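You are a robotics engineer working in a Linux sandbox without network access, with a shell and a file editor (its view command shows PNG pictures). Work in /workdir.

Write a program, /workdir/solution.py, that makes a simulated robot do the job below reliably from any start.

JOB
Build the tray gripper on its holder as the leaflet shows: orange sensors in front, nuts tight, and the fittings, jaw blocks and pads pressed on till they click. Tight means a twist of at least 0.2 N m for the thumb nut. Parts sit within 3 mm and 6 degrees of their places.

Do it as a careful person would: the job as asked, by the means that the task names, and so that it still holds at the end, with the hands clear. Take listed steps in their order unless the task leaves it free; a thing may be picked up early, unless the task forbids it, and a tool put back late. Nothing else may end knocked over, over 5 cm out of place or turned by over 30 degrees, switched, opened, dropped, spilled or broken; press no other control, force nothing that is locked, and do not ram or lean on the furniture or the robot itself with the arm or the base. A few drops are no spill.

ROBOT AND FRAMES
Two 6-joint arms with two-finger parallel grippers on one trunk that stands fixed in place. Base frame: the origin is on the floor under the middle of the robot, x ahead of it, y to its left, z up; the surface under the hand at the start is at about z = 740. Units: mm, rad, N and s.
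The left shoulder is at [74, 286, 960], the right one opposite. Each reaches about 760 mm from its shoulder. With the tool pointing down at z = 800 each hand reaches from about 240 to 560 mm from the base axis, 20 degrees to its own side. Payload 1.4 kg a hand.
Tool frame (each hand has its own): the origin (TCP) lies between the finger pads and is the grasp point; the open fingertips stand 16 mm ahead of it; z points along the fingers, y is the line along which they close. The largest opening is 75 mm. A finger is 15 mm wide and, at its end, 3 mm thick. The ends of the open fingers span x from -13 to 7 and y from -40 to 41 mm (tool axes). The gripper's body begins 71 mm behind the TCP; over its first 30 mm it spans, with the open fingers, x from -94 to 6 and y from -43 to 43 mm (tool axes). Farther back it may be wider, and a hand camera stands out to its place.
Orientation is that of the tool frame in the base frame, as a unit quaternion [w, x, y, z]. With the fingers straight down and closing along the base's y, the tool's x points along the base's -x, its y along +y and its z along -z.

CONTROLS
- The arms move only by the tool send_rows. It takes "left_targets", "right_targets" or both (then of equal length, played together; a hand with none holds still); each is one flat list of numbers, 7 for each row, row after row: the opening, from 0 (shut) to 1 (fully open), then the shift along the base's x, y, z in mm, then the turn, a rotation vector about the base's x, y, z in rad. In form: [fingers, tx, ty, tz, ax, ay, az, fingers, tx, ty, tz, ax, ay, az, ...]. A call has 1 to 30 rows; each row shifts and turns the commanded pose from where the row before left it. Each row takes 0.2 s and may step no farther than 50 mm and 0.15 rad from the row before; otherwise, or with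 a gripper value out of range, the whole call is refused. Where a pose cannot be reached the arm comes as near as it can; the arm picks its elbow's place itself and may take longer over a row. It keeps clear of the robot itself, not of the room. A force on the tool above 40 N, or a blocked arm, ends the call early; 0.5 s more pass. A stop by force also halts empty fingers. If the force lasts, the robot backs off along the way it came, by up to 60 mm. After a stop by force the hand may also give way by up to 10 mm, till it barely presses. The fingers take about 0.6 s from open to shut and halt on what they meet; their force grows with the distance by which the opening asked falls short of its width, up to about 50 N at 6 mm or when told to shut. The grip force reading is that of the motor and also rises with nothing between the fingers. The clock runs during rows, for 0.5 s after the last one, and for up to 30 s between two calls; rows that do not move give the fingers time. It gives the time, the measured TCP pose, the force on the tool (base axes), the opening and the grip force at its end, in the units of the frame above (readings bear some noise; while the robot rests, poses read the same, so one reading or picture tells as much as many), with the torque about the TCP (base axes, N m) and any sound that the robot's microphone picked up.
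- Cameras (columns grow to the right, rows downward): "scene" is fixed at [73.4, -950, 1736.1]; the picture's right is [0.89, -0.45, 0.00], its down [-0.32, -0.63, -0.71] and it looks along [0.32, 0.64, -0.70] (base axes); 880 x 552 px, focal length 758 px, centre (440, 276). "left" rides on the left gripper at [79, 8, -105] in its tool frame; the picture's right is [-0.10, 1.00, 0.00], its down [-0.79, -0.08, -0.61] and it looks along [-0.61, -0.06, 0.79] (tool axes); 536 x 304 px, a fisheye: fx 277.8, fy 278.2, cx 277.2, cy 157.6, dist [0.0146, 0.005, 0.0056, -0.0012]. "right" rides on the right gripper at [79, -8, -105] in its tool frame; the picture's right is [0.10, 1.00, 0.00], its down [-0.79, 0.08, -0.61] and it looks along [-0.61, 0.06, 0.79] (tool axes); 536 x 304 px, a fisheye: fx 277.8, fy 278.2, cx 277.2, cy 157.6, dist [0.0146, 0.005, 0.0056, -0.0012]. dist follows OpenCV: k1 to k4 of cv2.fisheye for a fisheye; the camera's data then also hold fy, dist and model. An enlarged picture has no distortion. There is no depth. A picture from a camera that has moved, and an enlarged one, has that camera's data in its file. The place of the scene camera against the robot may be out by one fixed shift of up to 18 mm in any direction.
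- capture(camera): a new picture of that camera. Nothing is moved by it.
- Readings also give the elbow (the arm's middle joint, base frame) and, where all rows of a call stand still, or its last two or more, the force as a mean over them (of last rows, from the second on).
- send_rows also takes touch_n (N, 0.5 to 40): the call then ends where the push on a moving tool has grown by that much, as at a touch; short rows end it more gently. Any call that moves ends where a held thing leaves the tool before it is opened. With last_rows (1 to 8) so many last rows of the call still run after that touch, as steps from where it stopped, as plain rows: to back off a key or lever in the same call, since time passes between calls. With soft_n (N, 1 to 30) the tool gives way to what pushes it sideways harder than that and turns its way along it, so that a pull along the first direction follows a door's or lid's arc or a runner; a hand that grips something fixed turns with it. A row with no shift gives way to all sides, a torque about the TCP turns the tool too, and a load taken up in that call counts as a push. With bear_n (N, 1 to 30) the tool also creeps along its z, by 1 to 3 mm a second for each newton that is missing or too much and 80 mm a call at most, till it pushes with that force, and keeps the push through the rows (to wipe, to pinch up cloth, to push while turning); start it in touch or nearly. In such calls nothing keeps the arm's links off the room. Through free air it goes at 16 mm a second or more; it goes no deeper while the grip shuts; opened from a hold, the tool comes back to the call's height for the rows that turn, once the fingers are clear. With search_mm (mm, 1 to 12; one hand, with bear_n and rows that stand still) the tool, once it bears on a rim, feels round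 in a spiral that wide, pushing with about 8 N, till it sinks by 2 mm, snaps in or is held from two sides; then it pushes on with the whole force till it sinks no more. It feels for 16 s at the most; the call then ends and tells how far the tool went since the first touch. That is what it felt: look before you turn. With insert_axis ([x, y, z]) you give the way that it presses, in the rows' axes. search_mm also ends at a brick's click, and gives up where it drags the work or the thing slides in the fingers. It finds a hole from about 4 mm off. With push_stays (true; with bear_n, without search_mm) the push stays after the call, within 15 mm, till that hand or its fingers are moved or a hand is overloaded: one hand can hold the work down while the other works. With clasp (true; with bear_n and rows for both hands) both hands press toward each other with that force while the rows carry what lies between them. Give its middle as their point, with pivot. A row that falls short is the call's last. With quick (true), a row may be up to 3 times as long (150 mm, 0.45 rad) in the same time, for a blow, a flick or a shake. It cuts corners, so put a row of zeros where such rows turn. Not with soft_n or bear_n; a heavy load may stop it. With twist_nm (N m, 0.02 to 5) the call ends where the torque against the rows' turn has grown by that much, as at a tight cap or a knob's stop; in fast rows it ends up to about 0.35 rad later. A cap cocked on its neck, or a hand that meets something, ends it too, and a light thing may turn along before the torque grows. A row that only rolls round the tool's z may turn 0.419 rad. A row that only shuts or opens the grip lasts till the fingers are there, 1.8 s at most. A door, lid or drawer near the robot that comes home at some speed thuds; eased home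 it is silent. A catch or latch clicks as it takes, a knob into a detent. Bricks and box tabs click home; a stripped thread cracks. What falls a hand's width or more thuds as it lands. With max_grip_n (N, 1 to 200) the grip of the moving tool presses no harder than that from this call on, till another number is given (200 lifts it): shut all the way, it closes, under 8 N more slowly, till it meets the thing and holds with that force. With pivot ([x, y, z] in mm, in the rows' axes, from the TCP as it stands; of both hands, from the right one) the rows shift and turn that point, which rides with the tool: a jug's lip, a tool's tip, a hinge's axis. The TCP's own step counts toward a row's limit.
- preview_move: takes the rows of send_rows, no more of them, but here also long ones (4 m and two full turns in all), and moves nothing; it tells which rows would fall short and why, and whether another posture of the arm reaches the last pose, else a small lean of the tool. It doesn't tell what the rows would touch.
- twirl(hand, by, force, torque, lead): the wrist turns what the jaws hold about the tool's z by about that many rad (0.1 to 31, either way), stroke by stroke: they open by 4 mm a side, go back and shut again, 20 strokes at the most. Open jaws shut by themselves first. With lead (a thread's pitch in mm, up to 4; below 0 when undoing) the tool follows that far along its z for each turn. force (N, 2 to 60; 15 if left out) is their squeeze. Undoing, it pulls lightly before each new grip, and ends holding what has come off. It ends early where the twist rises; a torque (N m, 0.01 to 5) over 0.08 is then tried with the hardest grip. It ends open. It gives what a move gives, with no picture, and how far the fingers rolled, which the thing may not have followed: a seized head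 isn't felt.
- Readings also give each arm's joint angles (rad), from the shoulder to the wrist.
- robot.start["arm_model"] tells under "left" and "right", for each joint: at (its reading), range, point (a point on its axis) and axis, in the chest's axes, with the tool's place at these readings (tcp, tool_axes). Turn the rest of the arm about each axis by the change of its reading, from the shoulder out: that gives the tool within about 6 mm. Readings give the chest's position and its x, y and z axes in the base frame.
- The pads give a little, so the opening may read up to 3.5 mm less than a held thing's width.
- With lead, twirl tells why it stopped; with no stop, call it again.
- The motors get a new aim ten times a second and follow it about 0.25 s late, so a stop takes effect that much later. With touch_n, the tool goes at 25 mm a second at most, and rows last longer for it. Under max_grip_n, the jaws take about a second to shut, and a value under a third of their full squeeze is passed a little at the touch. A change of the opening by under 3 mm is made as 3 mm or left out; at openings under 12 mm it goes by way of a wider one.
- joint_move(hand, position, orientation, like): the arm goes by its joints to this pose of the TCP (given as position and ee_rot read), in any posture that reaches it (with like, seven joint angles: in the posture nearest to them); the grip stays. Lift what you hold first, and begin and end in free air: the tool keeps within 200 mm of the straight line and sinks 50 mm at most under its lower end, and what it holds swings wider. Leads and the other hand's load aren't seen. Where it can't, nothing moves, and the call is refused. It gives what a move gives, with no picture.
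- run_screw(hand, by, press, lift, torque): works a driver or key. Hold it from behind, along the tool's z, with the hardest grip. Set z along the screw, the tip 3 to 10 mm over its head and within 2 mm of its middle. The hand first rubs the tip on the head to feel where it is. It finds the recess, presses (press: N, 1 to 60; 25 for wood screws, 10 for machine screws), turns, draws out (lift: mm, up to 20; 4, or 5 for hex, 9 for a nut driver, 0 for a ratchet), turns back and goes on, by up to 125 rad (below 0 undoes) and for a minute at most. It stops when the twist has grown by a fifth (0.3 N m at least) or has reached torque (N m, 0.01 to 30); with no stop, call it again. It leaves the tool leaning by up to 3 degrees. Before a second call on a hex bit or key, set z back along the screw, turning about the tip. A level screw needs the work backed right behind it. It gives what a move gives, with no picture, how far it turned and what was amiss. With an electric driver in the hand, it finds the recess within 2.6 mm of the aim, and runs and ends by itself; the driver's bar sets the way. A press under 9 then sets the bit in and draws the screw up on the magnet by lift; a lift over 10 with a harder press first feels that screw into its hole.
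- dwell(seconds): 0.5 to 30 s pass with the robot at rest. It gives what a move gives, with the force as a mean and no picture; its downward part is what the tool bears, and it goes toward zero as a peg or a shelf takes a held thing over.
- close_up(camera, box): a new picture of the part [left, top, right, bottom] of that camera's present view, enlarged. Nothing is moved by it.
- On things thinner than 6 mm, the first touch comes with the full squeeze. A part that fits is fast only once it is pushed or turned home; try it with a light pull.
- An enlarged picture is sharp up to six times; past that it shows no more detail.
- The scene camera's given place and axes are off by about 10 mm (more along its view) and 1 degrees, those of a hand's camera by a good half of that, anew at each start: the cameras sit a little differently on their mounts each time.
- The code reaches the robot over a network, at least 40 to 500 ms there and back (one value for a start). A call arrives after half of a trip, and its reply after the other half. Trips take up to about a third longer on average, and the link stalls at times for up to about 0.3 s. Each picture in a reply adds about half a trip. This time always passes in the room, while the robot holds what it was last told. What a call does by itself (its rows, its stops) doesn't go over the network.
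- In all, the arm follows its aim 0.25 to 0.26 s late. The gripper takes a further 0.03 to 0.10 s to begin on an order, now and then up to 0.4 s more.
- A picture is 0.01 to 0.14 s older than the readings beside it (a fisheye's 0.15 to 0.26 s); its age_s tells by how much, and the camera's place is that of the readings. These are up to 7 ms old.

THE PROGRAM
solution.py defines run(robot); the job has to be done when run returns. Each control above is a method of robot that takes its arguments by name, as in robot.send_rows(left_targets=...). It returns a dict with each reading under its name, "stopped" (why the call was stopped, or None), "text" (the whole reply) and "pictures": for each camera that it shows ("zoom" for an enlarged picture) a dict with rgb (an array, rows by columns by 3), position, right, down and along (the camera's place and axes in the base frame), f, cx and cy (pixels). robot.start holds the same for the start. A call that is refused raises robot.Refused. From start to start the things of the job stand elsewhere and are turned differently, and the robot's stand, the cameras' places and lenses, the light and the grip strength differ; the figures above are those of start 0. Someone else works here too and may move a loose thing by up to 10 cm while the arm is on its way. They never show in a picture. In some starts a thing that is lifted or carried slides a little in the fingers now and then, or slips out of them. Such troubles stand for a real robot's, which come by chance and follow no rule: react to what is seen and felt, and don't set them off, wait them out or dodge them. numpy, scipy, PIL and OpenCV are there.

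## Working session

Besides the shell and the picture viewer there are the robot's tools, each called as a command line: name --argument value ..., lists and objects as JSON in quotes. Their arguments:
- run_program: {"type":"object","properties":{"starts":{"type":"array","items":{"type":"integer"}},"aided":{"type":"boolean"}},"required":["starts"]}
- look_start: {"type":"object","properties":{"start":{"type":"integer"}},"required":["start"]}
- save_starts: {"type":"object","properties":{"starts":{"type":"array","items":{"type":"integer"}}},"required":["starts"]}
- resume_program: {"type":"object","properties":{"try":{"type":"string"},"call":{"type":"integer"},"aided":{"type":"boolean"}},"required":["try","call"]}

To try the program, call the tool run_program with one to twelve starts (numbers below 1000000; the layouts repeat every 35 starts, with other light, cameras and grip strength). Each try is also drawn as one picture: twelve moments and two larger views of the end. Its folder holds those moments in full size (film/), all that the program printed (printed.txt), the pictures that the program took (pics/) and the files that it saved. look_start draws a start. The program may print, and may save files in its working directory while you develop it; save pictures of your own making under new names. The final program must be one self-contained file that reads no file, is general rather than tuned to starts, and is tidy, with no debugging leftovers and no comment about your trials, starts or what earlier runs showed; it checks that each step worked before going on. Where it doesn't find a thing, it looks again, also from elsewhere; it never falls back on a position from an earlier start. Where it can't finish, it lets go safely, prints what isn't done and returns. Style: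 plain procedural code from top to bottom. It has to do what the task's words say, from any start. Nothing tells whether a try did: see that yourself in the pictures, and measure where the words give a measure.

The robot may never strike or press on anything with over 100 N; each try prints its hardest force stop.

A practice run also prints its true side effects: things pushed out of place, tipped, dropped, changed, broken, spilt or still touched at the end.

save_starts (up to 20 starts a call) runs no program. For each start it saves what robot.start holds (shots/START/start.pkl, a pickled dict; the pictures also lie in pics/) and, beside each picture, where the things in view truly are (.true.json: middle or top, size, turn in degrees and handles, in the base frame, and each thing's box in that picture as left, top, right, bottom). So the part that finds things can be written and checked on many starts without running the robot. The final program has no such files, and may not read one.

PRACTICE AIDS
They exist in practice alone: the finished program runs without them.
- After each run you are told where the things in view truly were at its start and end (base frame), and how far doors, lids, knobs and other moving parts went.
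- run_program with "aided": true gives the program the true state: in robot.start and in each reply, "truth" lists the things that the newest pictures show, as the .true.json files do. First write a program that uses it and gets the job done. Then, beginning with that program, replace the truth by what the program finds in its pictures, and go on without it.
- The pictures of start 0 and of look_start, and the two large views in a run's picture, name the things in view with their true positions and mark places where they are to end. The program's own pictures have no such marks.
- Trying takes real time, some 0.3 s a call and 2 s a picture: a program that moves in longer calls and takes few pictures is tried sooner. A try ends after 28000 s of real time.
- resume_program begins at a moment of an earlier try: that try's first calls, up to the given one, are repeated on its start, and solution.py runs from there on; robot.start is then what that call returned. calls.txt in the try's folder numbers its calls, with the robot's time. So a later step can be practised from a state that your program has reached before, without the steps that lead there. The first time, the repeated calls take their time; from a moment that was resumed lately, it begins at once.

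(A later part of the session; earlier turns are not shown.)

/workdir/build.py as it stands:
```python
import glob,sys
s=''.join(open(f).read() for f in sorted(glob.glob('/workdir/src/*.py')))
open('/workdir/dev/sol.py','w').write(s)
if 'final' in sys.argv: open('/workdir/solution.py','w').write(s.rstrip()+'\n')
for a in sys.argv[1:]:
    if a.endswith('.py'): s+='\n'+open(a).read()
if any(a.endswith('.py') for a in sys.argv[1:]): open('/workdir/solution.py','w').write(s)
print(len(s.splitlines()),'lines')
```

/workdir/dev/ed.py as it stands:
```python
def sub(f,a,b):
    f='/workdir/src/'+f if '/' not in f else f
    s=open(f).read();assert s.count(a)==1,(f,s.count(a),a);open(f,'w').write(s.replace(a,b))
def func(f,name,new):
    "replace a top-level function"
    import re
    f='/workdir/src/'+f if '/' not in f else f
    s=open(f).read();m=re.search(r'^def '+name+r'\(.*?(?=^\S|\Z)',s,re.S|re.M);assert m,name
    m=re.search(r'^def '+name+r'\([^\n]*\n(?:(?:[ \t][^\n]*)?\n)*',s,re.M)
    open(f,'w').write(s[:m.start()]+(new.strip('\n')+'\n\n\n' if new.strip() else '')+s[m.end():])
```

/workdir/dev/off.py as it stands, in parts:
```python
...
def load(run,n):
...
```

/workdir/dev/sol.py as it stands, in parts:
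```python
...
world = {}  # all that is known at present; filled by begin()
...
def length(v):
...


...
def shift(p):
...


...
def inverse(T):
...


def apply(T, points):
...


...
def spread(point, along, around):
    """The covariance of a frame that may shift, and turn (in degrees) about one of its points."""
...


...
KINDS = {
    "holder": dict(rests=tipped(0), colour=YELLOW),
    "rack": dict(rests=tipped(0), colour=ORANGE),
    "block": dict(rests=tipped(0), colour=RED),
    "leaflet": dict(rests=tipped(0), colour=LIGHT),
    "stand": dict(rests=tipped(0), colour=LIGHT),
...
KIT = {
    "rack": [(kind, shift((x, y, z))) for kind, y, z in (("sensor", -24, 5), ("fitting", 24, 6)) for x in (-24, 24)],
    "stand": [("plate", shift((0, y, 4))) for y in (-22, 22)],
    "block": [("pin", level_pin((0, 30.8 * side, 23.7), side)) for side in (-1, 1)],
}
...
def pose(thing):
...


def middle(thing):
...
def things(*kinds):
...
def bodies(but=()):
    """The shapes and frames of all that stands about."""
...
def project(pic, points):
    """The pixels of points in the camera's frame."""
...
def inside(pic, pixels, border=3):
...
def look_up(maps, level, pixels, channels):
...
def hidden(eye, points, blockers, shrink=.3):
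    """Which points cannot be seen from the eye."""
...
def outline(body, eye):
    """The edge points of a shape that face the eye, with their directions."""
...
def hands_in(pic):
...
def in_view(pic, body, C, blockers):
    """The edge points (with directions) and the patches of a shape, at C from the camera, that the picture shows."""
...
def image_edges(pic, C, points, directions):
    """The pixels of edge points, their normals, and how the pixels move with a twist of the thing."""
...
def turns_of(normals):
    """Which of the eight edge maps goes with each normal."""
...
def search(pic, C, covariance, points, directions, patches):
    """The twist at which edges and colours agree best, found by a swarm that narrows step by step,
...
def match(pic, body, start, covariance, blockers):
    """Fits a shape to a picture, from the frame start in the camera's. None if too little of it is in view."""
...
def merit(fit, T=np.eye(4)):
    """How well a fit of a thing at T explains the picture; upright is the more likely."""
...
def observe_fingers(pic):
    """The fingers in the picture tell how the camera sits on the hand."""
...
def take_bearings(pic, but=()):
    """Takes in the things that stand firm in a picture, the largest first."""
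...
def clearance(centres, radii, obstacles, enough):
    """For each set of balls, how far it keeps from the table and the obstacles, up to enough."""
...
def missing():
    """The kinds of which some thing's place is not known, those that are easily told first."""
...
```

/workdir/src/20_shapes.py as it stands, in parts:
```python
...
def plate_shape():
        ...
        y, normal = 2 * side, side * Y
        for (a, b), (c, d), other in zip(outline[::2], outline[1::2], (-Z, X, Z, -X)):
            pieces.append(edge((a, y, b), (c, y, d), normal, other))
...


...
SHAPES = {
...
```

```bash
cd /workdir && python3 - <<'E'
import sys
sys.path.insert(0,'dev')
from ed import *
sub('20_shapes.py','''        for (a, b), (c, d), other in zip(outline[::2]''','''        pieces.append(ring(np.r_[0, y, 10], 2.75, normal))
        for (a, b), (c, d), other in zip(outline[::2]''')
s=open('src/55_fallen.py').read()
s+='''def intrusion(kind, T, but=None):
    """How far up a part at T reaches into a hole of something else, and its least distance from the table and all other things."""
    points = np.vstack([SHAPES[kind]["edges"][:, :3], SHAPES[kind]["patches"][:, :3]])
    room = clearance(apply(T, points)[:, None], 0., bodies([but]), 20)
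    return np.max(points[room < -3, 2], initial=0.), room.min()


def fallen_fits(pic, kind, starts):
    """Fits of a part that may lie anyhow in a picture, at these frames or others: those that can be, the best first."""
    body, new, camera = SHAPES[kind], what_is_new(pic), pose(pic["arm"]["camera"])
    homes = [pose(fixture) @ T @ shift(share * KINDS[kind]["travel"] * Z)
             for fixture in things(*KIT) for part, T in KIT[fixture["kind"]] if part == kind for share in (0, .6)]
    fits = []
    for T in starts + homes + cast_about(new, kind, 24):
        fit = match(new, body, inverse(camera) @ T, spread(body["middle"], .15 * body["radius"], 10), bodies())
        if fit and fit["edges"] > .4 and (fit := match(new, body, fit["C"], spread(body["middle"], .04 * body["radius"], 3), bodies())):
            fit["T"] = camera @ fit["C"]
            pixels, normals, _ = image_edges(pic, fit["C"], *in_view(pic, body, fit["C"], bodies())[:2])
            fit["new"] = (look_up(new["edges"], 1, pixels, turns_of(normals)) > .25).mean()
            fit["sunk"], fit["room"] = intrusion(kind, fit["T"])
            fits.append(fit)
    return sorted(fits, key=lambda fit: -merit(fit))


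'''
open('src/55_fallen.py','w').write(s)
E
python3 build.py; cd dev; cat > tg.py <<'E'
# benchmark of fallen_fits on the seek pictures of drop runs: python3 tg.py RUN part/parts -> /tmp/tg_RUN.pkl
from off import *
import re
NAMES={'adapter plate':'adapter','gripper head':'head','dowel pin':'dowel','finger plate':'plate','lock pin':'pin','tray sensor':'sensor','rubber buffer':'buffer','thumb nut':'nut','air fitting':'fitting','jaw block':'jaw','finger pad':'pad'}
def cases(run):
    L=open(glob.glob('/workdir/runs/'+run+'*')[0]+'/log.txt').read().split('\n');out=[];cur=[];kind=None;on=False
    for l in L:
        w=l.split()
        if len(w)<4: continue
        if w[2]=='>' and w[3]=='fit_part': out+=[(n,kind,None) for n in cur];cur=[];kind=w[4];on=False
        if w[2]=='>' and w[3]=='go_and_see' and kind: on=True
        if w[2]=='>' and w[3]=='take': on=False
        if w[2]=='PIC' and on: cur.append(int(w[3]))
        if w[2]=='<' and w[3]=='settle' and kind:
            m=np.array(re.search(r'mid \[(.*?)\]',l)[1].split(),float);out+=[(n,kind,m) for n in cur];cur=[];on=False
    return out+[(n,kind,None) for n in cur]
if __name__=='__main__':
  for run in sys.argv[1:]:
    res=[]
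    for n,kind,m in cases(run):
        pic,rgb=load(run,n)
        if kind not in missing(): continue
        C=[np.array(t['centre']) for t in world['truth'] or [] if NAMES.get(t['name'])==kind]+([m] if m is not None else [])
        C=[c for c in C if all(length(middle(o)-c)>15 for o in things(kind))]
        observe_fingers(pic);take_bearings(pic);t0=time.time();F=fallen_fits(pic,kind,[]);body=SHAPES[kind]
        for f in F: f['err']=min([length(apply(f['T'],body['middle'])-c) for c in C],default=-1)
        vis=max([float(inside(pic,project(pic,apply(inverse(pose(pic['arm']['camera'])),c))) and not hidden(pose(pic['arm']['camera'])[:3,3],c[None],hands_in(pic))[0]) for c in C],default=-1)
        print(run,n,kind,'fish' if 'dist' in pic else 'zoom',f'vis{vis:.0f} {time.time()-t0:.0f}s',' | '.join(f"err{f['err']:.0f} n{f['count']} e{f['edges']:.2f} c{f['colours']:.2f} new{f['new']:.2f} sunk{f['sunk']:.0f} room{f['room']:.0f} sc{f['scale']:.1f}" for f in F[:2]),flush=True)
        res.append((run,n,kind,'dist' in pic,vis,F))
    pickle.dump(res,open(f'/tmp/tg_{run}.pkl','wb'))
E
export OMP_NUM_THREADS=1; (timeout 570 python3 tg.py 021_start0 021_start1 > /tmp/tg0.txt 2>&1 &  timeout 570 python3 tg.py 021_start8 021_start7 > /tmp/tg1.txt 2>&1; wait); cut -c5-170 /tmp/tg0.txt /tmp/tg1.txt
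```

```text
2245 lines
start0 19 dowel fish vis1 3s err4 n62 e0.85 c1.00 new1.00 sunk0 room3 sc0.9 | err2 n62 e0.82 c1.00 new0.98 sunk0 room1 sc0.9
start0 20 dowel zoom vis1 2s err1 n62 e0.94 c1.00 new0.95 sunk0 room1 sc0.2 | err2 n63 e0.89 c1.00 new0.94 sunk0 room1 sc0.2
start0 31 dowel fish vis1 3s err159 n42 e0.86 c1.00 new0.47 sunk0 room2 sc1.4 | err149 n62 e0.69 c1.00 new0.69 sunk0 room7 sc1.4
start0 32 dowel zoom vis1 2s err2 n63 e0.94 c1.00 new0.87 sunk0 room2 sc0.3 | err3 n63 e0.94 c1.00 new0.84 sunk0 room3 sc0.3
start0 51 adapter fish vis1 6s err2 n134 e0.90 c0.86 new0.87 sunk0 room-1 sc0.9 | err3 n135 e0.88 c0.91 new0.87 sunk0 room-4 sc1.0
start0 52 adapter zoom vis1 5s err1 n133 e0.96 c0.78 new0.94 sunk0 room1 sc0.3 | err1 n130 e0.97 c0.76 new0.94 sunk0 room1 sc0.3
start0 67 head fish vis1 7s err0 n185 e0.84 c1.00 new0.94 sunk0 room-1 sc0.7 | err0 n185 e0.68 c0.97 new0.78 sunk0 room-2 sc0.7
start0 68 head zoom vis1 6s err0 n204 e0.82 c1.00 new0.90 sunk0 room-0 sc0.3 | err0 n202 e0.81 c1.00 new0.90 sunk0 room-0 sc0.3
start0 83 nut fish vis1 3s err1 n76 e0.83 c1.00 new0.75 sunk0 room1 sc0.7 | err1 n77 e0.81 c1.00 new0.76 sunk0 room1 sc0.7
start0 84 nut zoom vis0 2s 
start0 85 nut zoom vis1 3s err2 n76 e0.88 c1.00 new0.80 sunk0 room1 sc0.2 | err2 n75 e0.88 c1.00 new0.80 sunk0 room1 sc0.2
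start0 96 nut fish vis-1 3s err-1 n59 e0.69 c0.50 new0.43 sunk15 room-5 sc0.7 | err-1 n103 e0.51 c0.81 new0.26 sunk0 room-1 sc0.6
start0 97 nut fish vis-1 3s err-1 n45 e0.53 c1.00 new0.00 sunk15 room-4 sc0.7 | err-1 n100 e0.51 c0.81 new0.22 sunk0 room1 sc0.6
start0 98 nut zoom vis-1 3s err-1 n26 e0.96 c1.00 new0.92 sunk10 room-13 sc0.7 | err-1 n94 e0.57 c0.81 new0.26 sunk0 room-0 sc0.5
start0 99 nut fish vis-1 3s err-1 n49 e0.84 c0.75 new0.92 sunk15 room-13 sc0.9 | err-1 n45 e0.82 c0.86 new0.93 sunk15 room-12 sc0.9
start0 100 nut fish vis-1 3s err-1 n51 e0.98 c0.86 new0.86 sunk15 room-12 sc0.9 | err-1 n41 e0.98 c1.00 new0.95 sunk15 room-13 sc0.9
start0 101 nut zoom vis-1 3s err-1 n54 e0.81 c0.60 new0.63 sunk15 room-14 sc0.6 | err-1 n75 e0.63 c1.00 new0.45 sunk0 room10 sc0.6
start0 102 nut fish vis-1 3s err-1 n69 e0.58 c0.62 new0.16 sunk0 room3 sc0.9 | err-1 n33 e0.48 c0.80 new0.47 sunk0 room-2 sc0.9
start0 103 nut fish vis-1 3s err-1 n37 e0.49 c0.80 new0.46 sunk0 room-0 sc0.9 | err-1 n31 e0.45 c0.60 new0.38 sunk0 room1 sc0.9
start0 104 nut zoom vis-1 3s err-1 n75 e0.77 c0.10 new0.32 sunk0 room20 sc1.4 | err-1 n75 e0.61 c0.11 new0.38 sunk0 room-2 sc0.9
start0 105 nut fish vis-1 3s err-1 n76 e0.71 c0.10 new0.65 sunk15 room-10 sc1.5 | err-1 n96 e0.67 c0.06 new0.62 sunk0 room0 sc1.0
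start0 106 nut fish vis-1 4s err-1 n108 e0.52 c0.37 new0.55 sunk15 room-5 sc0.7 | err-1 n82 e0.46 c0.30 new0.63 sunk10 room-5 sc0.7
start0 107 nut fish vis-1 3s err-1 n85 e0.85 c0.50 new0.67 sunk0 room8 sc0.6 | err-1 n60 e0.82 c0.67 new0.51 sunk5 room-5 sc0.8
start0 108 nut zoom vis-1 3s err-1 n19 e0.74 c0.33 new0.68 sunk0 room1 sc0.4 | err-1 n67 e0.60 c0.10 new0.81 sunk0 room-3 sc0.6
start0 109 nut fish vis-1 3s err-1 n37 e0.89 c1.00 new0.72 sunk10 room-13 sc1.1 | err-1 n54 e0.67 c1.00 new0.50 sunk15 room-4 sc1.1
start0 110 nut fish vis-1 4s err-1 n106 e0.92 c0.67 new0.69 sunk0 room2 sc1.0 | err-1 n111 e0.85 c0.67 new0.69 sunk0 room6 sc1.0
start0 114 fitting fish vis1 4s err2 n62 e0.85 c0.78 new1.00 sunk34 room-4 sc1.0 | err6 n60 e0.75 c0.75 new1.00 sunk0 room-0 sc0.9
start0 115 fitting zoom vis1 3s err1 n65 e0.89 c1.00 new0.97 sunk0 room-0 sc0.3 | err2 n65 e0.86 c1.00 new0.95 sunk0 room1 sc0.3
start0 116 fitting fish vis1 3s err1 n58 e0.84 c0.67 new1.00 sunk0 room-3 sc0.9 | err12 n61 e0.74 c0.89 new1.00 sunk0 room2 sc0.9
start0 117 fitting zoom vis1 3s err1 n64 e0.91 c1.00 new1.00 sunk0 room1 sc0.7 | err7 n66 e0.80 c0.82 new1.00 sunk0 room2 sc0.7
start0 118 fitting fish vis1 3s err8 n62 e0.69 c0.90 new0.84 sunk0 room-2 sc1.0 | err11 n65 e0.66 c0.90 new0.82 sunk0 room1 sc1.0
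start0 119 fitting zoom vis1 3s err2 n66 e0.92 c1.00 new0.80 sunk0 room0 sc0.3 | err3 n66 e0.89 c1.00 new0.83 sunk0 room-0 sc0.3
start0 120 fitting fish vis1 3s err8 n61 e0.75 c1.00 new0.82 sunk0 room-1 sc1.0 | err164 n41 e0.88 c0.50 new0.80 sunk34 room-11 sc1.3
start0 121 fitting zoom vis1 3s err137 n51 e0.90 c0.96 new0.00 sunk7 room-9 sc0.6 | err2 n66 e0.77 c1.00 new0.91 sunk0 room0 sc0.9
start0 122 fitting fish vis1 3s err9 n37 e0.81 c1.00 new0.95 sunk0 room-0 sc0.9 | err102 n27 e0.78 c1.00 new0.84 sunk0 room-1 sc0.8
start0 123 fitting zoom vis0 2s err463 n16 e0.38 c1.00 new0.00 sunk34 room-11 sc0.6 | err457 n26 e0.35 c1.00 new0.09 sunk31 room-12 sc0.6
start0 124 fitting zoom vis1 3s err2 n63 e0.90 c1.00 new0.92 sunk0 room1 sc0.3 | err0 n65 e0.89 c1.00 new0.94 sunk0 room-0 sc0.3
start0 135 fitting fish vis1 3s err4 n64 e0.70 c1.00 new0.95 sunk34 room-4 sc0.8 | err2 n66 e0.73 c0.82 new0.97 sunk34 room-4 sc0.8
start0 136 fitting zoom vis1 3s err0 n66 e0.89 c1.00 new0.95 sunk0 room0 sc0.3 | err0 n66 e0.88 c1.00 new0.95 sunk0 room0 sc0.3
start0 151 jaw fish vis1 7s err2 n156 e0.90 c1.00 new1.00 sunk0 room-2 sc0.8 | err2 n156 e0.90 c1.00 new1.00 sunk0 room-2 sc0.7
start0 152 jaw zoom vis1 6s err1 n156 e0.87 c1.00 new1.00 sunk0 room-1 sc0.3 | err1 n156 e0.86 c1.00 new1.00 sunk0 room-1 sc0.3
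start0 165 jaw fish vis1 7s err4 n176 e0.89 c0.85 new0.98 sunk0 room-4 sc0.9 | err4 n176 e0.89 c0.84 new0.98 sunk0 room-4 sc0.9
start0 166 jaw zoom vis1 5s err2 n176 e0.90 c0.97 new1.00 sunk0 room-2 sc0.3 | err2 n176 e0.89 c0.97 new1.00 sunk0 room-2 sc0.3
start0 176 buffer fish vis1 3s err5 n68 e0.88 c1.00 new0.87 sunk1 room-3 sc0.9 | err4 n67 e0.87 c1.00 new0.87 sunk0 room-3 sc0.9
start0 177 buffer zoom vis1 3s err3 n69 e0.99 c1.00 new0.87 sunk0 room-2 sc0.3 | err2 n68 e0.99 c1.00 new0.88 sunk0 room-1 sc0.3
start0 188 buffer fish vis1 3s err1 n78 e0.81 c1.00 new0.87 sunk0 room-0 sc1.0 | err12 n70 e0.83 c0.92 new0.84 sunk0 room0 sc0.9
start0 189 buffer zoom vis1 3s err0 n77 e0.94 c1.00 new0.92 sunk0 room0 sc0.3 | err1 n77 e0.92 c1.00 new0.92 sunk0 room0 sc0.3
start0 209 sensor fish vis1 3s err9 n61 e0.84 c1.00 new1.00 sunk0 room-1 sc1.1 | err12 n89 e0.67 c0.95 new0.80 sunk0 room-2 sc1.0
start0 210 sensor zoom vis1 3s err5 n66 e0.92 c1.00 new0.93 sunk0 room4 sc0.3 | err1 n66 e0.89 c1.00 new0.94 sunk0 room1 sc0.3
start0 221 sensor fish vis1 4s err7 n46 e0.80 c1.00 new0.87 sunk47 room-8 sc0.9 | err13 n70 e0.63 c0.94 new0.46 sunk0 room-0 sc0.9
start0 222 sensor zoom vis1 3s err2 n59 e0.83 c1.00 new0.80 sunk0 room1 sc0.3 | err1 n61 e0.70 c1.00 new0.80 sunk0 room-0 sc0.3
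start0 223 sensor zoom vis1 3s err1 n61 e0.75 c1.00 new0.83 sunk0 room-1 sc0.3 | err1 n60 e0.75 c1.00 new0.82 sunk0 room-1 sc0.3
start0 224 sensor fish vis1 3s err9 n73 e0.71 c0.94 new0.46 sunk1 room-3 sc0.9 | err1 n60 e0.65 c0.90 new0.75 sunk0 room1 sc0.9
start0 225 sensor zoom vis1 3s err85 n53 e0.83 c1.00 new1.00 sunk0 room1 sc0.8 | err7 n56 e0.79 c0.94 new0.80 sunk47 room-4 sc0.8
start0 226 sensor fish vis1 3s err1 n67 e0.85 c0.91 new0.93 sunk0 room0 sc1.0 | err18 n60 e0.85 c0.95 new0.88 sunk0 room1 sc1.0
start0 227 sensor zoom vis0 2s err168 n25 e0.64 c1.00 new0.37 sunk0 room1 sc0.6 | err190 n24 e0.62 c1.00 new0.28 sunk47 room-10 sc0.7
start0 228 sensor zoom vis1 3s err1 n68 e0.88 c0.94 new0.90 sunk0 room-1 sc0.3 | err1 n67 e0.84 c0.94 new0.93 sunk0 room-1 sc0.3
start0 256 plate fish vis0 6s err425 n21 e0.90 c1.00 new0.57 sunk110 room-8 sc0.7 | err446 n15 e1.00 c1.00 new0.39 sunk0 room-2 sc0.7
start0 257 plate zoom vis0 5s err572 n14 e0.86 c1.00 new0.71 sunk104 room-4 sc0.4 | err582 n14 e0.86 c1.00 new0.71 sunk0 room-0 sc0.4
start0 258 plate fish vis0 6s err296 n27 e0.89 c1.00 new0.92 sunk0 room-1 sc0.8 | err300 n30 e0.63 c1.00 new0.71 sunk0 room3 sc0.8
start0 259 plate zoom vis0 5s err288 n121 e0.60 c1.00 new0.42 sunk0 room-0 sc0.7 | err288 n104 e0.59 c1.00 new0.51 sunk0 room-1 sc0.7
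start0 260 plate fish vis0 5s err243 n45 e0.62 c1.00 new0.38 sunk110 room-23 sc1.0 | err265 n98 e0.53 c1.00 new0.67 sunk110 room-36 sc1.0
start0 261 plate fish vis0 6s err279 n117 e0.57 c1.00 new0.49 sunk0 room2 sc0.8 | err273 n126 e0.55 c1.00 new0.40 sunk0 room-3 sc0.9
start0 262 plate zoom vis0 6s err241 n84 e0.62 c1.00 new0.63 sunk45 room-18 sc0.9 | err241 n94 e0.53 c1.00 new0.34 sunk85 room-6 sc0.9
start0 263 plate fish vis0 7s err330 n33 e0.58 c1.00 new0.75 sunk6 room-4 sc0.9 | err301 n20 e0.55 c1.00 new0.40 sunk35 room-26 sc0.9
start0 264 plate zoom vis0 4s err319 n34 e0.79 c1.00 new0.43 sunk110 room-8 sc0.4 | err317 n15 e0.73 c1.00 new0.64 sunk0 room0 sc0.4
start0 265 plate fish vis0 5s err354 n29 e0.62 c1.00 new0.50 sunk110 room-19 sc1.0 | err318 n36 e0.50 c1.00 new0.79 sunk110 room-5 sc0.9
start0 266 plate zoom vis0 5s err340 n40 e0.65 c1.00 new0.50 sunk0 room1 sc0.7 | err334 n40 e0.65 c1.00 new0.53 sunk110 room-4 sc0.7
start0 267 plate fish vis0 6s err310 n125 e0.59 c1.00 new0.47 sunk0 room7 sc0.8 | err310 n50 e0.68 c1.00 new0.50 sunk0 room1 sc1.1
start0 268 plate zoom vis0 5s err534 n46 e0.52 c1.00 new0.35 sunk0 room-1 sc0.3 | err588 n18 e0.50 c1.00 new0.44 sunk110 room-8 sc0.3
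start0 269 plate fish vis1 6s err3 n135 e0.84 c0.97 new0.86 sunk0 room1 sc1.8 | err6 n135 e0.84 c0.96 new0.84 sunk0 room-1 sc1.8
start0 270 plate fish vis0 6s err212 n118 e0.64 c1.00 new0.65 sunk110 room-5 sc1.4 | err264 n116 e0.57 c1.00 new0.54 sunk0 room4 sc1.1
start0 271 plate fish vis1 7s err67 n75 e0.83 c1.00 new0.94 sunk110 room-4 sc1.6 | err314 n50 e0.94 c1.00 new0.50 sunk0 room0 sc1.1
start0 272 plate fish vis0 6s err498 n50 e0.70 c1.00 new0.50 sunk0 room0 sc0.6 | err520 n50 e0.68 c1.00 new0.50 sunk0 room-2 sc0.6
start0 276 pin fish vis1 3s err11 n87 e0.87 c0.97 new0.90 sunk41 room-8 sc1.0 | err6 n87 e0.87 c0.97 new0.90 sunk40 room-4 sc1.0
start0 277 pin zoom vis1 2s err2 n86 e0.80 c1.00 new0.94 sunk0 room-1 sc0.2 | err3 n87 e0.78 c1.00 new0.93 sunk0 room-2 sc0.2
start0 286 pin fish vis1 3s err5 n90 e0.89 c0.95 new0.88 sunk40 room-4 sc1.0 | err6 n87 e0.84 c0.88 new0.90 sunk41 room-5 sc1.0
start0 287 pin zoom vis1 3s err1 n89 e0.87 c1.00 new0.93 sunk0 room-1 sc0.4 | err1 n89 e0.85 c1.00 new0.93 sunk0 room-1 sc0.4
start0 300 pad fish vis1 7s err3 n90 e0.92 c1.00 new0.89 sunk0 room-4 sc0.8 | err2 n90 e0.91 c1.00 new0.89 sunk0 room-2 sc0.8
start0 301 pad zoom vis1 5s err2 n90 e0.88 c1.00 new0.92 sunk0 room-2 sc0.3 | err2 n90 e0.88 c1.00 new0.92 sunk0 room-2 sc0.3
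start1 32 dowel fish vis1 2s err8 n62 e0.82 c1.00 new0.87 sunk0 room4 sc1.1 | err163 n51 e0.84 c1.00 new0.92 sunk0 room-3 sc1.6
start1 33 dowel zoom vis1 2s err4 n61 e0.98 c1.00 new0.92 sunk0 room2 sc0.2 | err6 n62 e0.94 c1.00 new0.89 sunk0 room3 sc0.2
start1 44 dowel fish vis1 2s err102 n56 e0.82 c1.00 new0.78 sunk3 room-5 sc1.0 | err1 n60 e0.72 c1.00 new0.83 sunk0 room0 sc0.9
start1 45 dowel zoom vis1 2s err3 n61 e0.87 c1.00 new0.84 sunk0 room2 sc0.2 | err2 n60 e0.85 c1.00 new0.90 sunk0 room2 sc0.2
start1 60 adapter fish vis1 8s err1 n94 e0.81 c1.00 new0.98 sunk0 room-2 sc1.0 | err2 n77 e0.86 c1.00 new0.97 sunk0 room-2 sc1.0
start1 61 adapter zoom vis1 6s err1 n114 e0.95 c0.88 new0.96 sunk0 room0 sc0.3 | err1 n114 e0.95 c0.88 new0.96 sunk0 room0 sc0.3
start1 72 head fish vis1 7s err0 n291 e0.88 c1.00 new0.97 sunk0 room0 sc0.7 | err0 n291 e0.88 c1.00 new0.97 sunk0 room0 sc0.7
start1 73 head zoom vis1 6s err1 n291 e0.72 c1.00 new0.82 sunk0 room0 sc0.4 | err1 n291 e0.71 c1.00 new0.82 sunk0 room0 sc0.4
start1 77 head fish vis1 7s err4 n136 e0.92 c1.00 new0.97 sunk0 room1 sc0.7 | err51 n89 e0.56 c1.00 new0.51 sunk41 room-51 sc0.5
start1 78 head zoom vis1 6s err4 n145 e0.80 c1.00 new0.97 sunk0 room0 sc0.3 | err4 n145 e0.75 c1.00 new0.98 sunk0 room0 sc0.3
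start1 79 head fish vis1 6s err4 n137 e0.93 c1.00 new0.98 sunk0 room2 sc0.7 | err4 n143 e0.73 c1.00 new0.82 sunk0 room1 sc0.7
start1 80 head zoom vis1 6s err4 n146 e0.90 c1.00 new0.99 sunk0 room1 sc0.5 | err8 n87 e0.68 c1.00 new0.72 sunk41 room-7 sc0.5
start1 81 head fish vis1 8s err3 n287 e0.72 c1.00 new0.90 sunk0 room0 sc0.8 | err3 n287 e0.71 c1.00 new0.90 sunk0 room-0 sc0.8
start1 82 head zoom vis1 6s err4 n287 e0.91 c1.00 new0.92 sunk0 room1 sc0.4 | err4 n286 e0.91 c1.00 new0.92 sunk0 room1 sc0.4
start1 83 head zoom vis1 5s err4 n109 e0.91 c1.00 new0.98 sunk0 room0 sc0.3 | err4 n109 e0.71 c1.00 new0.72 sunk0 room0 sc0.3
start1 84 head fish vis1 8s err4 n287 e0.74 c1.00 new0.91 sunk0 room0 sc0.8 | err4 n286 e0.71 c1.00 new0.91 sunk0 room0 sc0.8
start1 85 head zoom vis1 6s err4 n278 e0.83 c1.00 new0.93 sunk0 room1 sc0.6 | err4 n279 e0.83 c1.00 new0.93 sunk0 room0 sc0.6
start1 86 head fish vis1 7s err4 n290 e0.74 c0.84 new0.86 sunk0 room-0 sc1.1 | err4 n292 e0.74 c0.84 new0.85 sunk0 room0 sc1.1
start1 87 head zoom vis1 5s err4 n277 e0.91 c1.00 new0.93 sunk0 room0 sc0.3 | err8 n160 e0.81 c1.00 new0.79 sunk41 room-7 sc0.3
start1 88 head zoom vis1 6s err4 n201 e0.88 c1.00 new0.91 sunk0 room0 sc0.2 | err8 n135 e0.74 c1.00 new0.71 sunk41 room-7 sc0.2
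start1 89 head zoom vis1 6s err4 n169 e0.78 c1.00 new0.75 sunk0 room0 sc0.2 | err51 n85 e0.54 c1.00 new0.50 sunk41 room-17 sc0.2
start1 90 head zoom vis0 6s err3 n137 e0.88 c1.00 new0.84 sunk0 room-0 sc0.2 | err9 n73 e0.92 c1.00 new0.84 sunk41 room-8 sc0.2
start1 91 head fish vis1 7s err4 n293 e0.70 c0.82 new0.77 sunk0 room-0 sc1.1 | err8 n174 e0.80 c0.82 new0.76 sunk41 room-7 sc1.1
start1 92 head zoom vis1 6s err5 n292 e0.77 c0.91 new0.89 sunk0 room1 sc0.8 | err5 n290 e0.71 c0.93 new0.79 sunk0 room1 sc0.8
start1 93 head fish vis1 8s err4 n273 e0.71 c1.00 new0.81 sunk0 room0 sc0.9 | err8 n172 e0.63 c1.00 new0.68 sunk41 room-7 sc0.8
start1 94 head zoom vis1 6s err3 n274 e0.89 c1.00 new0.88 sunk0 room0 sc0.4 | err3 n274 e0.78 c1.00 new0.77 sunk0 room0 sc0.4
start1 95 head zoom vis0 5s err4 n137 e0.84 c1.00 new0.95 sunk0 room0 sc0.2 | err4 n137 e0.84 c1.00 new0.95 sunk0 room0 sc0.2
start1 96 head fish vis1 8s err4 n169 e0.75 c1.00 new0.95 sunk0 room-0 sc0.8 | err3 n169 e0.73 c1.00 new0.95 sunk0 room-0 sc0.8
start1 97 head zoom vis1 7s err4 n176 e0.88 c1.00 new0.95 sunk0 room-0 sc0.3 | err4 n176 e0.87 c1.00 new0.95 sunk0 room-0 sc0.3
start1 98 head fish vis0 6s err185 n52 e0.33 c1.00 new0.21 sunk32 room-6 sc0.5 | err209 n52 e0.21 c1.00 new0.13 sunk41 room-37 sc0.5
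start1 99 head zoom vis0 6s err28 n57 e0.51 c1.00 new0.62 sunk41 room-4 sc0.3 | err86 n62 e0.47 c1.00 new0.40 sunk32 room-8 sc0.2
start1 100 head zoom vis0 6s err9 n52 e0.96 c1.00 new0.73 sunk41 room-7 sc0.3 | err51 n49 e0.57 c1.00 new0.67 sunk2 room-7 sc0.3
start1 101 head zoom vis0 6s err102 n50 e0.56 c1.00 new0.56 sunk41 room-12 sc0.2 | err132 n53 e0.53 c1.00 new0.69 sunk0 room1 sc0.2
start1 102 head fish vis1 7s err4 n221 e0.80 c0.86 new0.79 sunk0 room2 sc1.1 | err7 n136 e0.84 c0.86 new0.71 sunk41 room-5 sc1.1
start1 103 head zoom vis1 6s err4 n227 e0.87 c1.00 new0.89 sunk0 room2 sc0.3 | err4 n227 e0.86 c1.00 new0.89 sunk0 room2 sc0.3
start1 104 head zoom vis1 6s err3 n152 e0.88 c1.00 new0.97 sunk0 room1 sc0.3 | err3 n152 e0.87 c1.00 new0.97 sunk0 room1 sc0.3
start1 105 head fish vis1 8s err11 n313 e0.94 c0.95 new0.99 sunk0 room3 sc0.9 | err11 n312 e0.94 c0.95 new0.99 sunk0 room3 sc0.9
< truncated lines 119-144 >
...1 n126 e0.82 c0.84 new0.83 sunk10 room-5 sc0.9 | err10 n125 e0.82 c0.84 new0.83 sunk10 room-5 sc0.9
start8 95 adapter zoom vis1 6s err10 n125 e0.89 c0.81 new0.86 sunk10 room-8 sc0.7 | err10 n126 e0.88 c0.79 new0.86 sunk10 room-8 sc0.7
start8 96 adapter fish vis0 7s err12 n49 e0.82 c1.00 new0.82 sunk10 room-9 sc0.9 | err63 n28 e0.54 c1.00 new0.67 sunk10 room-9 sc0.4
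start8 97 adapter zoom vis0 5s err36 n14 e0.64 c1.00 new0.64 sunk10 room-30 sc0.2 | err116 n33 e0.73 c0.09 new0.25 sunk0 room3 sc0.3
start8 98 adapter zoom vis0 5s err12 n65 e0.89 c0.97 new0.85 sunk10 room-11 sc0.3 | err43 n20 e0.60 c1.00 new0.65 sunk10 room-19 sc0.2
start8 99 adapter zoom vis0 5s err180 n53 e0.64 c1.00 new0.57 sunk10 room-26 sc0.3 | err173 n21 e0.76 c1.00 new0.77 sunk10 room-26 sc0.2
start8 100 adapter fish vis0 7s err12 n54 e0.76 c1.00 new0.61 sunk10 room-10 sc0.8 | err33 n47 e0.51 c1.00 new0.51 sunk10 room-31 sc0.7
start8 101 adapter zoom vis1 5s err12 n78 e0.90 c0.95 new0.85 sunk10 room-10 sc0.7 | err12 n78 e0.90 c0.95 new0.85 sunk10 room-10 sc0.7
start8 102 adapter fish vis1 7s err16 n94 e0.84 c1.00 new0.93 sunk10 room-7 sc1.2 | err15 n94 e0.82 c1.00 new0.91 sunk10 room-6 sc1.2
start8 103 adapter zoom vis1 6s err12 n93 e0.87 c0.98 new0.94 sunk10 room-9 sc0.3 | err12 n94 e0.86 c0.98 new0.94 sunk6 room-9 sc0.3
start8 104 adapter zoom vis0 5s err119 n18 e0.67 c0.50 new0.61 sunk0 room-4 sc0.1 | err105 n44 e0.61 c0.08 new0.57 sunk0 room0 sc0.2
start8 105 adapter fish vis1 7s err9 n110 e0.88 c0.98 new0.94 sunk10 room-6 sc1.2 | err9 n109 e0.88 c0.98 new0.94 sunk10 room-6 sc1.2
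start8 106 adapter zoom vis0 5s err56 n18 e0.61 c1.00 new0.50 sunk10 room-5 sc0.2 | err87 n12 e0.67 c1.00 new0.67 sunk0 room20 sc0.2
start8 107 adapter zoom vis1 6s err11 n110 e1.00 c0.98 new0.95 sunk10 room-10 sc0.2 | err11 n110 e1.00 c0.98 new0.95 sunk10 room-10 sc0.2
start8 108 adapter zoom vis0 5s err182 n68 e0.60 c1.00 new0.65 sunk6 room-7 sc0.4 | err189 n65 e0.60 c1.00 new0.61 sunk10 room-14 sc0.4
start8 109 adapter zoom vis0 5s err178 n58 e0.64 c1.00 new0.69 sunk0 room8 sc0.4 | err181 n54 e0.65 c1.00 new0.64 sunk9 room-9 sc0.5
start8 110 adapter zoom vis0 5s err175 n68 e0.56 c1.00 new0.65 sunk10 room-20 sc0.4 | err178 n64 e0.56 c1.00 new0.61 sunk10 room-23 sc0.4
start8 111 adapter zoom vis0 5s err189 n50 e0.62 c1.00 new0.65 sunk0 room14 sc0.3 | err173 n68 e0.53 c1.00 new0.71 sunk10 room-4 sc0.3
start8 112 adapter zoom vis0 6s err170 n49 e0.61 c1.00 new0.66 sunk0 room13 sc0.5 | err184 n45 e0.60 c1.00 new0.62 sunk4 room-6 sc0.4
start8 113 adapter zoom vis0 5s err179 n56 e0.59 c1.00 new0.68 sunk10 room-5 sc0.3 | err181 n52 e0.58 c1.00 new0.75 sunk0 room2 sc0.3
start8 114 adapter zoom vis0 5s err192 n52 e0.60 c1.00 new0.62 sunk0 room12 sc0.3 | err177 n68 e0.51 c1.00 new0.68 sunk9 room-3 sc0.4
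start8 115 adapter zoom vis0 5s err189 n51 e0.55 c1.00 new0.64 sunk10 room-6 sc0.3 | err182 n32 e0.56 c1.00 new0.35 sunk10 room-15 sc0.3
start8 116 adapter zoom vis0 5s err198 n39 e0.64 c1.00 new0.56 sunk10 room-25 sc0.2 | err182 n45 e0.60 c1.00 new0.67 sunk0 room2 sc0.3
start8 117 adapter fish vis1 7s err11 n126 e0.89 c0.81 new0.94 sunk10 room-7 sc1.3 | err11 n126 e0.88 c0.82 new0.94 sunk10 room-6 sc1.3
start8 118 adapter zoom vis1 6s err11 n127 e0.98 c0.82 new0.98 sunk10 room-10 sc0.2 | err11 n127 e0.98 c0.82 new0.98 sunk10 room-10 sc0.2
start8 119 adapter zoom vis0 5s err147 n22 e0.45 c0.20 new0.10 sunk0 room5 sc0.2 | err134 n24 e0.46 c0.17 new0.42 sunk0 room-0 sc0.3
start8 120 adapter zoom vis0 5s err205 n27 e0.89 c1.00 new0.85 sunk10 room-15 sc0.3 | err233 n24 e0.83 c1.00 new0.83 sunk10 room-15 sc0.3
start8 121 adapter zoom vis0 5s err134 n34 e0.59 c0.09 new0.40 sunk0 room-1 sc0.3 | err126 n24 e0.50 c0.20 new0.75 sunk8 room-7 sc0.3
start8 122 adapter fish vis1 7s err163 n67 e0.79 c1.00 new0.72 sunk10 room-15 sc1.2 | err152 n52 e0.79 c0.86 new0.75 sunk0 room1 sc1.1
start8 123 adapter zoom vis1 6s err9 n114 e0.92 c0.18 new0.94 sunk10 room-9 sc0.3 | err9 n114 e0.92 c0.18 new0.93 sunk10 room-9 sc0.3
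start8 124 adapter zoom vis0 5s err108 n68 e0.59 c0.06 new0.60 sunk10 room-24 sc0.2 | err110 n32 e0.56 c0.17 new0.53 sunk0 room7 sc0.2
start8 125 adapter zoom vis0 5s err162 n54 e0.57 c1.00 new0.48 sunk0 room1 sc0.3 | err179 n40 e0.57 c1.00 new0.53 sunk10 room-6 sc0.3
start8 126 adapter zoom vis0 5s err161 n24 e0.62 c1.00 new0.65 sunk0 room13 sc0.3 | err173 n39 e0.51 c1.00 new0.62 sunk10 room-12 sc0.3
start8 127 adapter zoom vis0 5s err154 n55 e0.65 c1.00 new0.60 sunk0 room7 sc0.3 | err166 n21 e0.48 c1.00 new0.59 sunk10 room-8 sc0.3
start8 128 adapter zoom vis0 5s err153 n58 e0.59 c0.94 new0.57 sunk0 room-1 sc0.3 | err165 n51 e0.49 c1.00 new0.47 sunk2 room-5 sc0.3
start8 129 adapter zoom vis0 5s err150 n68 e0.57 c0.71 new0.62 sunk0 room-0 sc0.3 | err162 n53 e0.55 c0.73 new0.51 sunk0 room1 sc0.3
start8 130 adapter fish vis0 6s err261 n58 e0.62 c0.56 new0.24 sunk10 room-3 sc1.1 | err226 n77 e0.49 c0.76 new0.36 sunk10 room-16 sc0.9
start8 131 adapter zoom vis0 5s err102 n35 e0.83 c0.08 new0.83 sunk0 room9 sc0.2 | err109 n68 e0.57 c0.17 new0.63 sunk10 room-23 sc0.3
start7 29 dowel fish vis1 2s err3 n59 e0.85 c1.00 new0.95 sunk0 room0 sc0.9 | err7 n60 e0.82 c1.00 new0.88 sunk0 room-1 sc0.9
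start7 30 dowel zoom vis1 2s err3 n60 e0.95 c1.00 new0.90 sunk0 room2 sc0.5 | err5 n60 e0.95 c1.00 new0.90 sunk0 room3 sc0.4
start7 38 dowel fish vis1 3s err137 n53 e0.72 c1.00 new0.83 sunk0 room-3 sc0.9 | err139 n28 e0.79 c1.00 new0.86 sunk31 room-8 sc0.9
start7 39 dowel zoom vis1 2s err3 n40 e0.97 c1.00 new0.90 sunk0 room2 sc0.3 | err2 n40 e0.97 c1.00 new0.90 sunk0 room1 sc0.3
start7 43 adapter fish vis1 6s err1 n121 e0.96 c0.91 new0.91 sunk0 room-1 sc0.8 | err1 n121 e0.96 c0.91 new0.91 sunk0 room-1 sc0.8
start7 44 adapter zoom vis1 6s err0 n121 e0.98 c0.91 new0.91 sunk0 room-0 sc0.2 | err0 n121 e0.98 c0.91 new0.91 sunk0 room-0 sc0.2
start7 55 head fish vis1 8s err1 n174 e0.91 c0.76 new0.85 sunk0 room1 sc0.8 | err2 n174 e0.91 c0.76 new0.85 sunk0 room1 sc0.8
start7 56 head zoom vis1 6s err1 n191 e0.73 c0.88 new0.75 sunk0 room1 sc0.4 | err47 n87 e0.62 c1.00 new0.64 sunk41 room-50 sc0.4
start7 71 nut fish vis-1 3s err-1 n111 e0.77 c0.67 new0.71 sunk0 room11 sc0.9 | err-1 n112 e0.75 c0.60 new0.76 sunk0 room7 sc0.9
start7 72 nut zoom vis-1 2s err-1 n107 e0.87 c1.00 new0.82 sunk0 room1 sc0.2 | err-1 n107 e0.87 c1.00 new0.83 sunk0 room1 sc0.2
start7 73 nut fish vis-1 3s err-1 n82 e0.67 c0.84 new0.60 sunk15 room-10 sc1.0 | err-1 n103 e0.61 c0.78 new0.84 sunk0 room-1 sc1.0
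start7 74 nut zoom vis-1 3s err-1 n108 e0.77 c0.67 new0.75 sunk0 room10 sc0.7 | err-1 n111 e0.76 c0.67 new0.72 sunk0 room9 sc0.7
start7 75 nut fish vis-1 4s err-1 n101 e0.93 c1.00 new0.77 sunk0 room-2 sc1.2 | err-1 n102 e0.93 c0.95 new0.76 sunk0 room-0 sc1.2
start7 76 nut zoom vis-1 3s err-1 n101 e0.89 c1.00 new0.83 sunk0 room2 sc0.3 | err-1 n101 e0.89 c1.00 new0.83 sunk0 room2 sc0.3
start7 77 nut fish vis-1 4s err-1 n102 e0.93 c1.00 new0.76 sunk0 room-1 sc1.2 | err-1 n106 e0.92 c1.00 new0.77 sunk0 room-0 sc1.2
start7 78 nut zoom vis-1 3s err-1 n101 e0.89 c0.95 new0.78 sunk0 room-1 sc1.1 | err-1 n101 e0.88 c1.00 new0.78 sunk0 room1 sc1.1
start7 79 nut fish vis-1 3s err-1 n98 e1.00 c1.00 new1.00 sunk5 room-4 sc0.9 | err-1 n94 e0.99 c1.00 new1.00 sunk5 room-4 sc0.9
start7 80 nut zoom vis-1 2s err-1 n94 e0.98 c1.00 new0.88 sunk0 room0 sc0.3 | err-1 n94 e0.98 c1.00 new0.88 sunk0 room0 sc0.3
start7 81 nut zoom vis-1 3s err-1 n16 e0.81 c0.25 new0.82 sunk15 room-16 sc0.3 | err-1 n19 e0.63 c0.33 new0.65 sunk15 room-16 sc0.3
start7 82 nut fish vis-1 4s err-1 n94 e0.99 c1.00 new1.00 sunk5 room-4 sc0.9 | err-1 n94 e0.99 c1.00 new1.00 sunk5 room-3 sc0.9
start7 83 nut zoom vis-1 3s err-1 n94 e0.97 c1.00 new1.00 sunk0 room-2 sc0.8 | err-1 n94 e0.97 c1.00 new1.00 sunk0 room-2 sc0.8
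start7 84 nut fish vis-1 4s err-1 n83 e0.96 c1.00 new0.54 sunk10 room-5 sc1.4 | err-1 n89 e0.85 c1.00 new0.44 sunk5 room-4 sc1.4
start7 85 nut zoom vis-1 3s err-1 n46 e0.98 c1.00 new0.61 sunk0 room-3 sc0.3 | err-1 n47 e0.94 c1.00 new0.64 sunk5 room-3 sc0.3
start7 86 nut zoom vis-1 2s err-1 n113 e0.42 c1.00 new0.24 sunk15 room-5 sc0.3 | err-1 n89 e0.29 c0.89 new0.34 sunk5 room-5 sc0.3
start7 94 nut fish vis0 3s err61 n17 e0.71 c1.00 new0.43 sunk15 room-16 sc1.0 | err124 n29 e0.69 c0.50 new0.66 sunk0 room1 sc1.0
start7 95 nut fish vis0 3s err56 n25 e0.96 c1.00 new0.52 sunk15 room-14 sc1.0 | err57 n24 e0.96 c1.00 new0.52 sunk15 room-13 sc1.0
start7 96 nut zoom vis0 3s err59 n34 e0.94 c1.00 new0.50 sunk15 room-14 sc0.8 | err56 n32 e0.88 c1.00 new0.74 sunk15 room-14 sc0.8
start7 97 nut fish vis1 3s err39 n107 e0.93 c0.67 new0.74 sunk0 room6 sc0.9 | err43 n111 e0.86 c0.67 new0.75 sunk0 room6 sc0.9
start7 98 nut zoom vis1 2s err9 n107 e0.87 c1.00 new0.79 sunk0 room1 sc0.3 | err10 n107 e0.85 c1.00 new0.79 sunk0 room1 sc0.3
start7 99 nut fish vis1 4s err39 n75 e0.88 c0.70 new0.73 sunk0 room5 sc0.9 | err38 n75 e0.85 c0.67 new0.76 sunk0 room8 sc0.9
start7 100 nut zoom vis1 3s err43 n107 e0.85 c0.67 new0.76 sunk0 room6 sc0.7 | err10 n111 e0.78 c1.00 new0.75 sunk0 room0 sc0.7
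start7 101 nut fish vis0 3s err298 n19 e0.79 c0.50 new0.80 sunk15 room-4 sc1.3 | err67 n47 e0.70 c0.12 new0.43 sunk0 room-0 sc0.9
start7 102 nut zoom vis0 2s 
start7 103 nut zoom vis0 2s 
start7 104 nut fish vis0 2s err299 n20 e0.45 c1.00 new0.57 sunk0 room-0 sc1.3 | err303 n21 e0.67 c0.50 new0.68 sunk0 room0 sc1.3
start7 105 nut zoom vis1 3s err11 n36 e0.83 c0.86 new0.97 sunk0 room-0 sc0.8 | err12 n28 e0.75 c1.00 new0.96 sunk0 room0 sc0.8
start7 106 nut fish vis1 4s err12 n100 e0.97 c1.00 new0.96 sunk10 room-7 sc1.1 | err13 n99 e0.98 c0.95 new0.96 sunk10 room-9 sc1.1
start7 107 nut zoom vis1 3s err10 n99 e0.89 c1.00 new0.99 sunk0 room-2 sc0.3 | err10 n98 e0.89 c1.00 new0.99 sunk0 room-1 sc0.3
start7 108 nut fish vis1 4s err12 n89 e0.88 c0.91 new0.91 sunk5 room-5 sc1.1 | err10 n89 e0.85 c0.86 new0.92 sunk0 room-1 sc1.1
start7 109 nut zoom vis1 3s err11 n89 e0.90 c1.00 new0.97 sunk0 room-3 sc0.2 | err11 n89 e0.89 c1.00 new0.97 sunk0 room-3 sc0.2
start7 110 nut fish vis0 2s err240 n51 e0.73 c0.12 new0.69 sunk15 room-5 sc0.8 | err272 n16 e0.81 c0.33 new0.80 sunk15 room-12 sc0.9
start7 111 nut fish vis1 3s err12 n106 e0.79 c0.88 new0.85 sunk5 room-4 sc1.2 | err12 n110 e0.65 c0.86 new0.72 sunk0 room-1 sc1.1
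start7 112 nut zoom vis1 2s err10 n105 e0.93 c1.00 new0.92 sunk0 room-1 sc0.3 | err10 n105 e0.93 c1.00 new0.92 sunk0 room-2 sc0.3
start7 113 nut fish vis0 3s err332 n67 e0.48 c0.44 new0.43 sunk0 room2 sc1.4 | err374 n75 e0.44 c0.50 new0.43 sunk0 room-1 sc1.4
start7 114 nut zoom vis0 2s 
start7 118 fitting fish vis-1 3s err-1 n63 e0.97 c0.92 new1.00 sunk0 room-1 sc0.8 | err-1 n67 e0.87 c0.83 new0.94 sunk0 room-1 sc0.8
start7 119 fitting zoom vis-1 2s err-1 n68 e0.94 c1.00 new0.97 sunk0 room2 sc0.2 | err-1 n69 e0.93 c1.00 new0.99 sunk0 room2 sc0.2
start7 120 fitting fish vis-1 3s err-1 n59 e0.97 c0.83 new1.00 sunk1 room-4 sc0.8 | err-1 n63 e0.87 c0.88 new0.95 sunk0 room-1 sc0.8
start7 121 fitting zoom vis-1 3s err-1 n69 e0.97 c0.96 new0.99 sunk0 room1 sc0.6 | err-1 n70 e0.93 c1.00 new0.99 sunk0 room0 sc0.6
start7 122 fitting fish vis-1 3s err-1 n69 e0.99 c0.83 new0.93 sunk0 room-1 sc0.7 | err-1 n69 e0.97 c0.80 new0.94 sunk0 room-0 sc0.7
start7 123 fitting zoom vis-1 2s err-1 n35 e0.54 c1.00 new0.61 sunk34 room-14 sc0.4 | err-1 n19 e0.58 c1.00 new0.38 sunk0 room7 sc0.4
start7 124 fitting zoom vis-1 2s err-1 n16 e0.50 c1.00 new0.38 sunk34 room-4 sc0.4 | err-1 n16 e0.50 c1.00 new0.38 sunk34 room-3 sc0.4
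start7 125 fitting fish vis-1 3s err-1 n70 e0.96 c0.79 new0.94 sunk0 room-1 sc0.7 | err-1 n69 e0.94 c0.83 new0.94 sunk0 room-0 sc0.7
start7 126 fitting zoom vis-1 3s err-1 n69 e0.87 c0.83 new0.97 sunk0 room3 sc0.6 | err-1 n71 e0.85 c0.83 new0.90 sunk0 room4 sc0.6
start7 127 fitting fish vis-1 4s err-1 n58 e0.90 c0.88 new0.91 sunk10 room-9 sc1.1 | err-1 n61 e0.89 c0.83 new0.82 sunk0 room-3 sc1.0
start7 128 fitting fish vis-1 3s err-1 n59 e0.90 c0.88 new0.78 sunk10 room-9 sc1.1 | err-1 n59 e0.90 c0.88 new0.78 sunk10 room-9 sc1.1
start7 129 fitting zoom vis-1 3s err-1 n59 e0.93 c1.00 new0.86 sunk3 room-8 sc0.7 | err-1 n58 e0.93 c1.00 new0.88 sunk1 room-5 sc0.7
start7 130 fitting fish vis-1 3s err-1 n64 e0.92 c0.83 new0.84 sunk0 room4 sc0.7 | err-1 n65 e0.89 c0.83 new0.92 sunk0 room2 sc0.7
start7 138 fitting fish vis-1 3s err-1 n24 e0.83 c1.00 new0.96 sunk0 room2 sc0.9 | err-1 n24 e0.75 c1.00 new0.96 sunk0 room3 sc0.9
start7 139 fitting zoom vis-1 2s err-1 n14 e0.43 c1.00 new0.36 sunk34 room-6 sc0.4 | err-1 n16 e0.44 c1.00 new0.31 sunk34 room-6 sc0.4
start7 140 fitting fish vis-1 2s err-1 n62 e0.82 c0.70 new0.70 sunk7 room-7 sc0.9 | err-1 n43 e0.74 c1.00 new0.96 sunk0 room1 sc0.9
start7 141 fitting zoom vis-1 3s err-1 n49 e0.78 c1.00 new0.86 sunk0 room-3 sc0.7 | err-1 n19 e0.89 c1.00 new0.79 sunk0 room-2 sc0.8
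start7 142 fitting fish vis-1 3s err-1 n21 e0.76 c1.00 new0.75 sunk34 room-7 sc1.0 | err-1 n20 e0.60 c1.00 new0.65 sunk0 room17 sc0.5
start7 143 fitting zoom vis-1 2s err-1 n12 e0.83 c1.00 new1.00 sunk34 room-15 sc0.2 | err-1 n28 e0.57 c0.50 new0.79 sunk0 room9 sc0.2
start7 144 fitting zoom vis-1 2s err-1 n16 e0.56 c1.00 new0.89 sunk34 room-3 sc0.3 | err-1 n18 e0.50 c1.00 new0.88 sunk34 room-3 sc0.3
start7 145 fitting fish vis-1 3s err-1 n39 e0.62 c1.00 new0.26 sunk0 room-2 sc0.6 | err-1 n23 e0.65 c1.00 new0.36 sunk0 room-1 sc0.8
start7 146 fitting zoom vis-1 3s err-1 n17 e0.82 c1.00 new0.84 sunk0 room-3 sc0.7 | err-1 n21 e0.62 c1.00 new0.86 sunk0 room-2 sc0.5
start7 147 fitting fish vis-1 3s err-1 n59 e0.93 c0.83 new1.00 sunk0 room4 sc0.8 | err-1 n61 e0.92 c0.83 new1.00 sunk0 room3 sc0.8
start7 148 fitting zoom vis-1 2s err-1 n21 e0.81 c1.00 new0.74 sunk34 room-12 sc0.3 | err-1 n30 e0.60 c1.00 new0.86 sunk34 room-8 sc0.3
start7 149 fitting fish vis-1 3s err-1 n60 e0.92 c0.83 new0.98 sunk0 room4 sc0.8 | err-1 n59 e0.92 c0.78 new0.98 sunk0 room3 sc0.8
start7 150 fitting zoom vis-1 3s err-1 n57 e0.95 c0.83 new1.00 sunk0 room-0 sc0.7 | err-1 n64 e0.91 c0.79 new1.00 sunk0 room5 sc0.7
start7 151 fitting fish vis-1 3s err-1 n58 e0.88 c0.79 new0.78 sunk19 room-9 sc1.1 | err-1 n51 e0.90 c0.81 new0.77 sunk14 room-9 sc1.1
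start7 152 fitting zoom vis-1 2s err-1 n28 e0.36 c0.67 new0.22 sunk0 room1 sc0.5 | err-1 n27 e0.33 c0.67 new0.23 sunk0 room6 sc0.5
start7 153 fitting zoom vis-1 2s err-1 n28 e0.68 c1.00 new0.96 sunk34 room-3 sc0.2 | err-1 n42 e0.50 c1.00 new0.67 sunk0 room-0 sc0.2
start7 154 fitting fish vis-1 3s err-1 n57 e0.91 c0.78 new0.60 sunk0 room0 sc1.0 | err-1 n50 e0.86 c0.90 new0.46 sunk0 room-1 sc1.1
start7 155 fitting zoom vis-1 2s err-1 n19 e0.68 c1.00 new0.64 sunk0 room-1 sc0.4 | err-1 n14 e0.64 c1.00 new0.93 sunk34 room-8 sc0.5
start7 156 fitting zoom vis-1 2s err-1 n56 e0.98 c1.00 new0.74 sunk0 room1 sc0.2 | err-1 n56 e0.95 c1.00 new0.74 sunk0 room2 sc0.2
start7 157 fitting fish vis-1 3s err-1 n53 e0.74 c1.00 new0.92 sunk0 room-0 sc0.7 | err-1 n48 e0.71 c1.00 new0.84 sunk0 room-1 sc0.7
```

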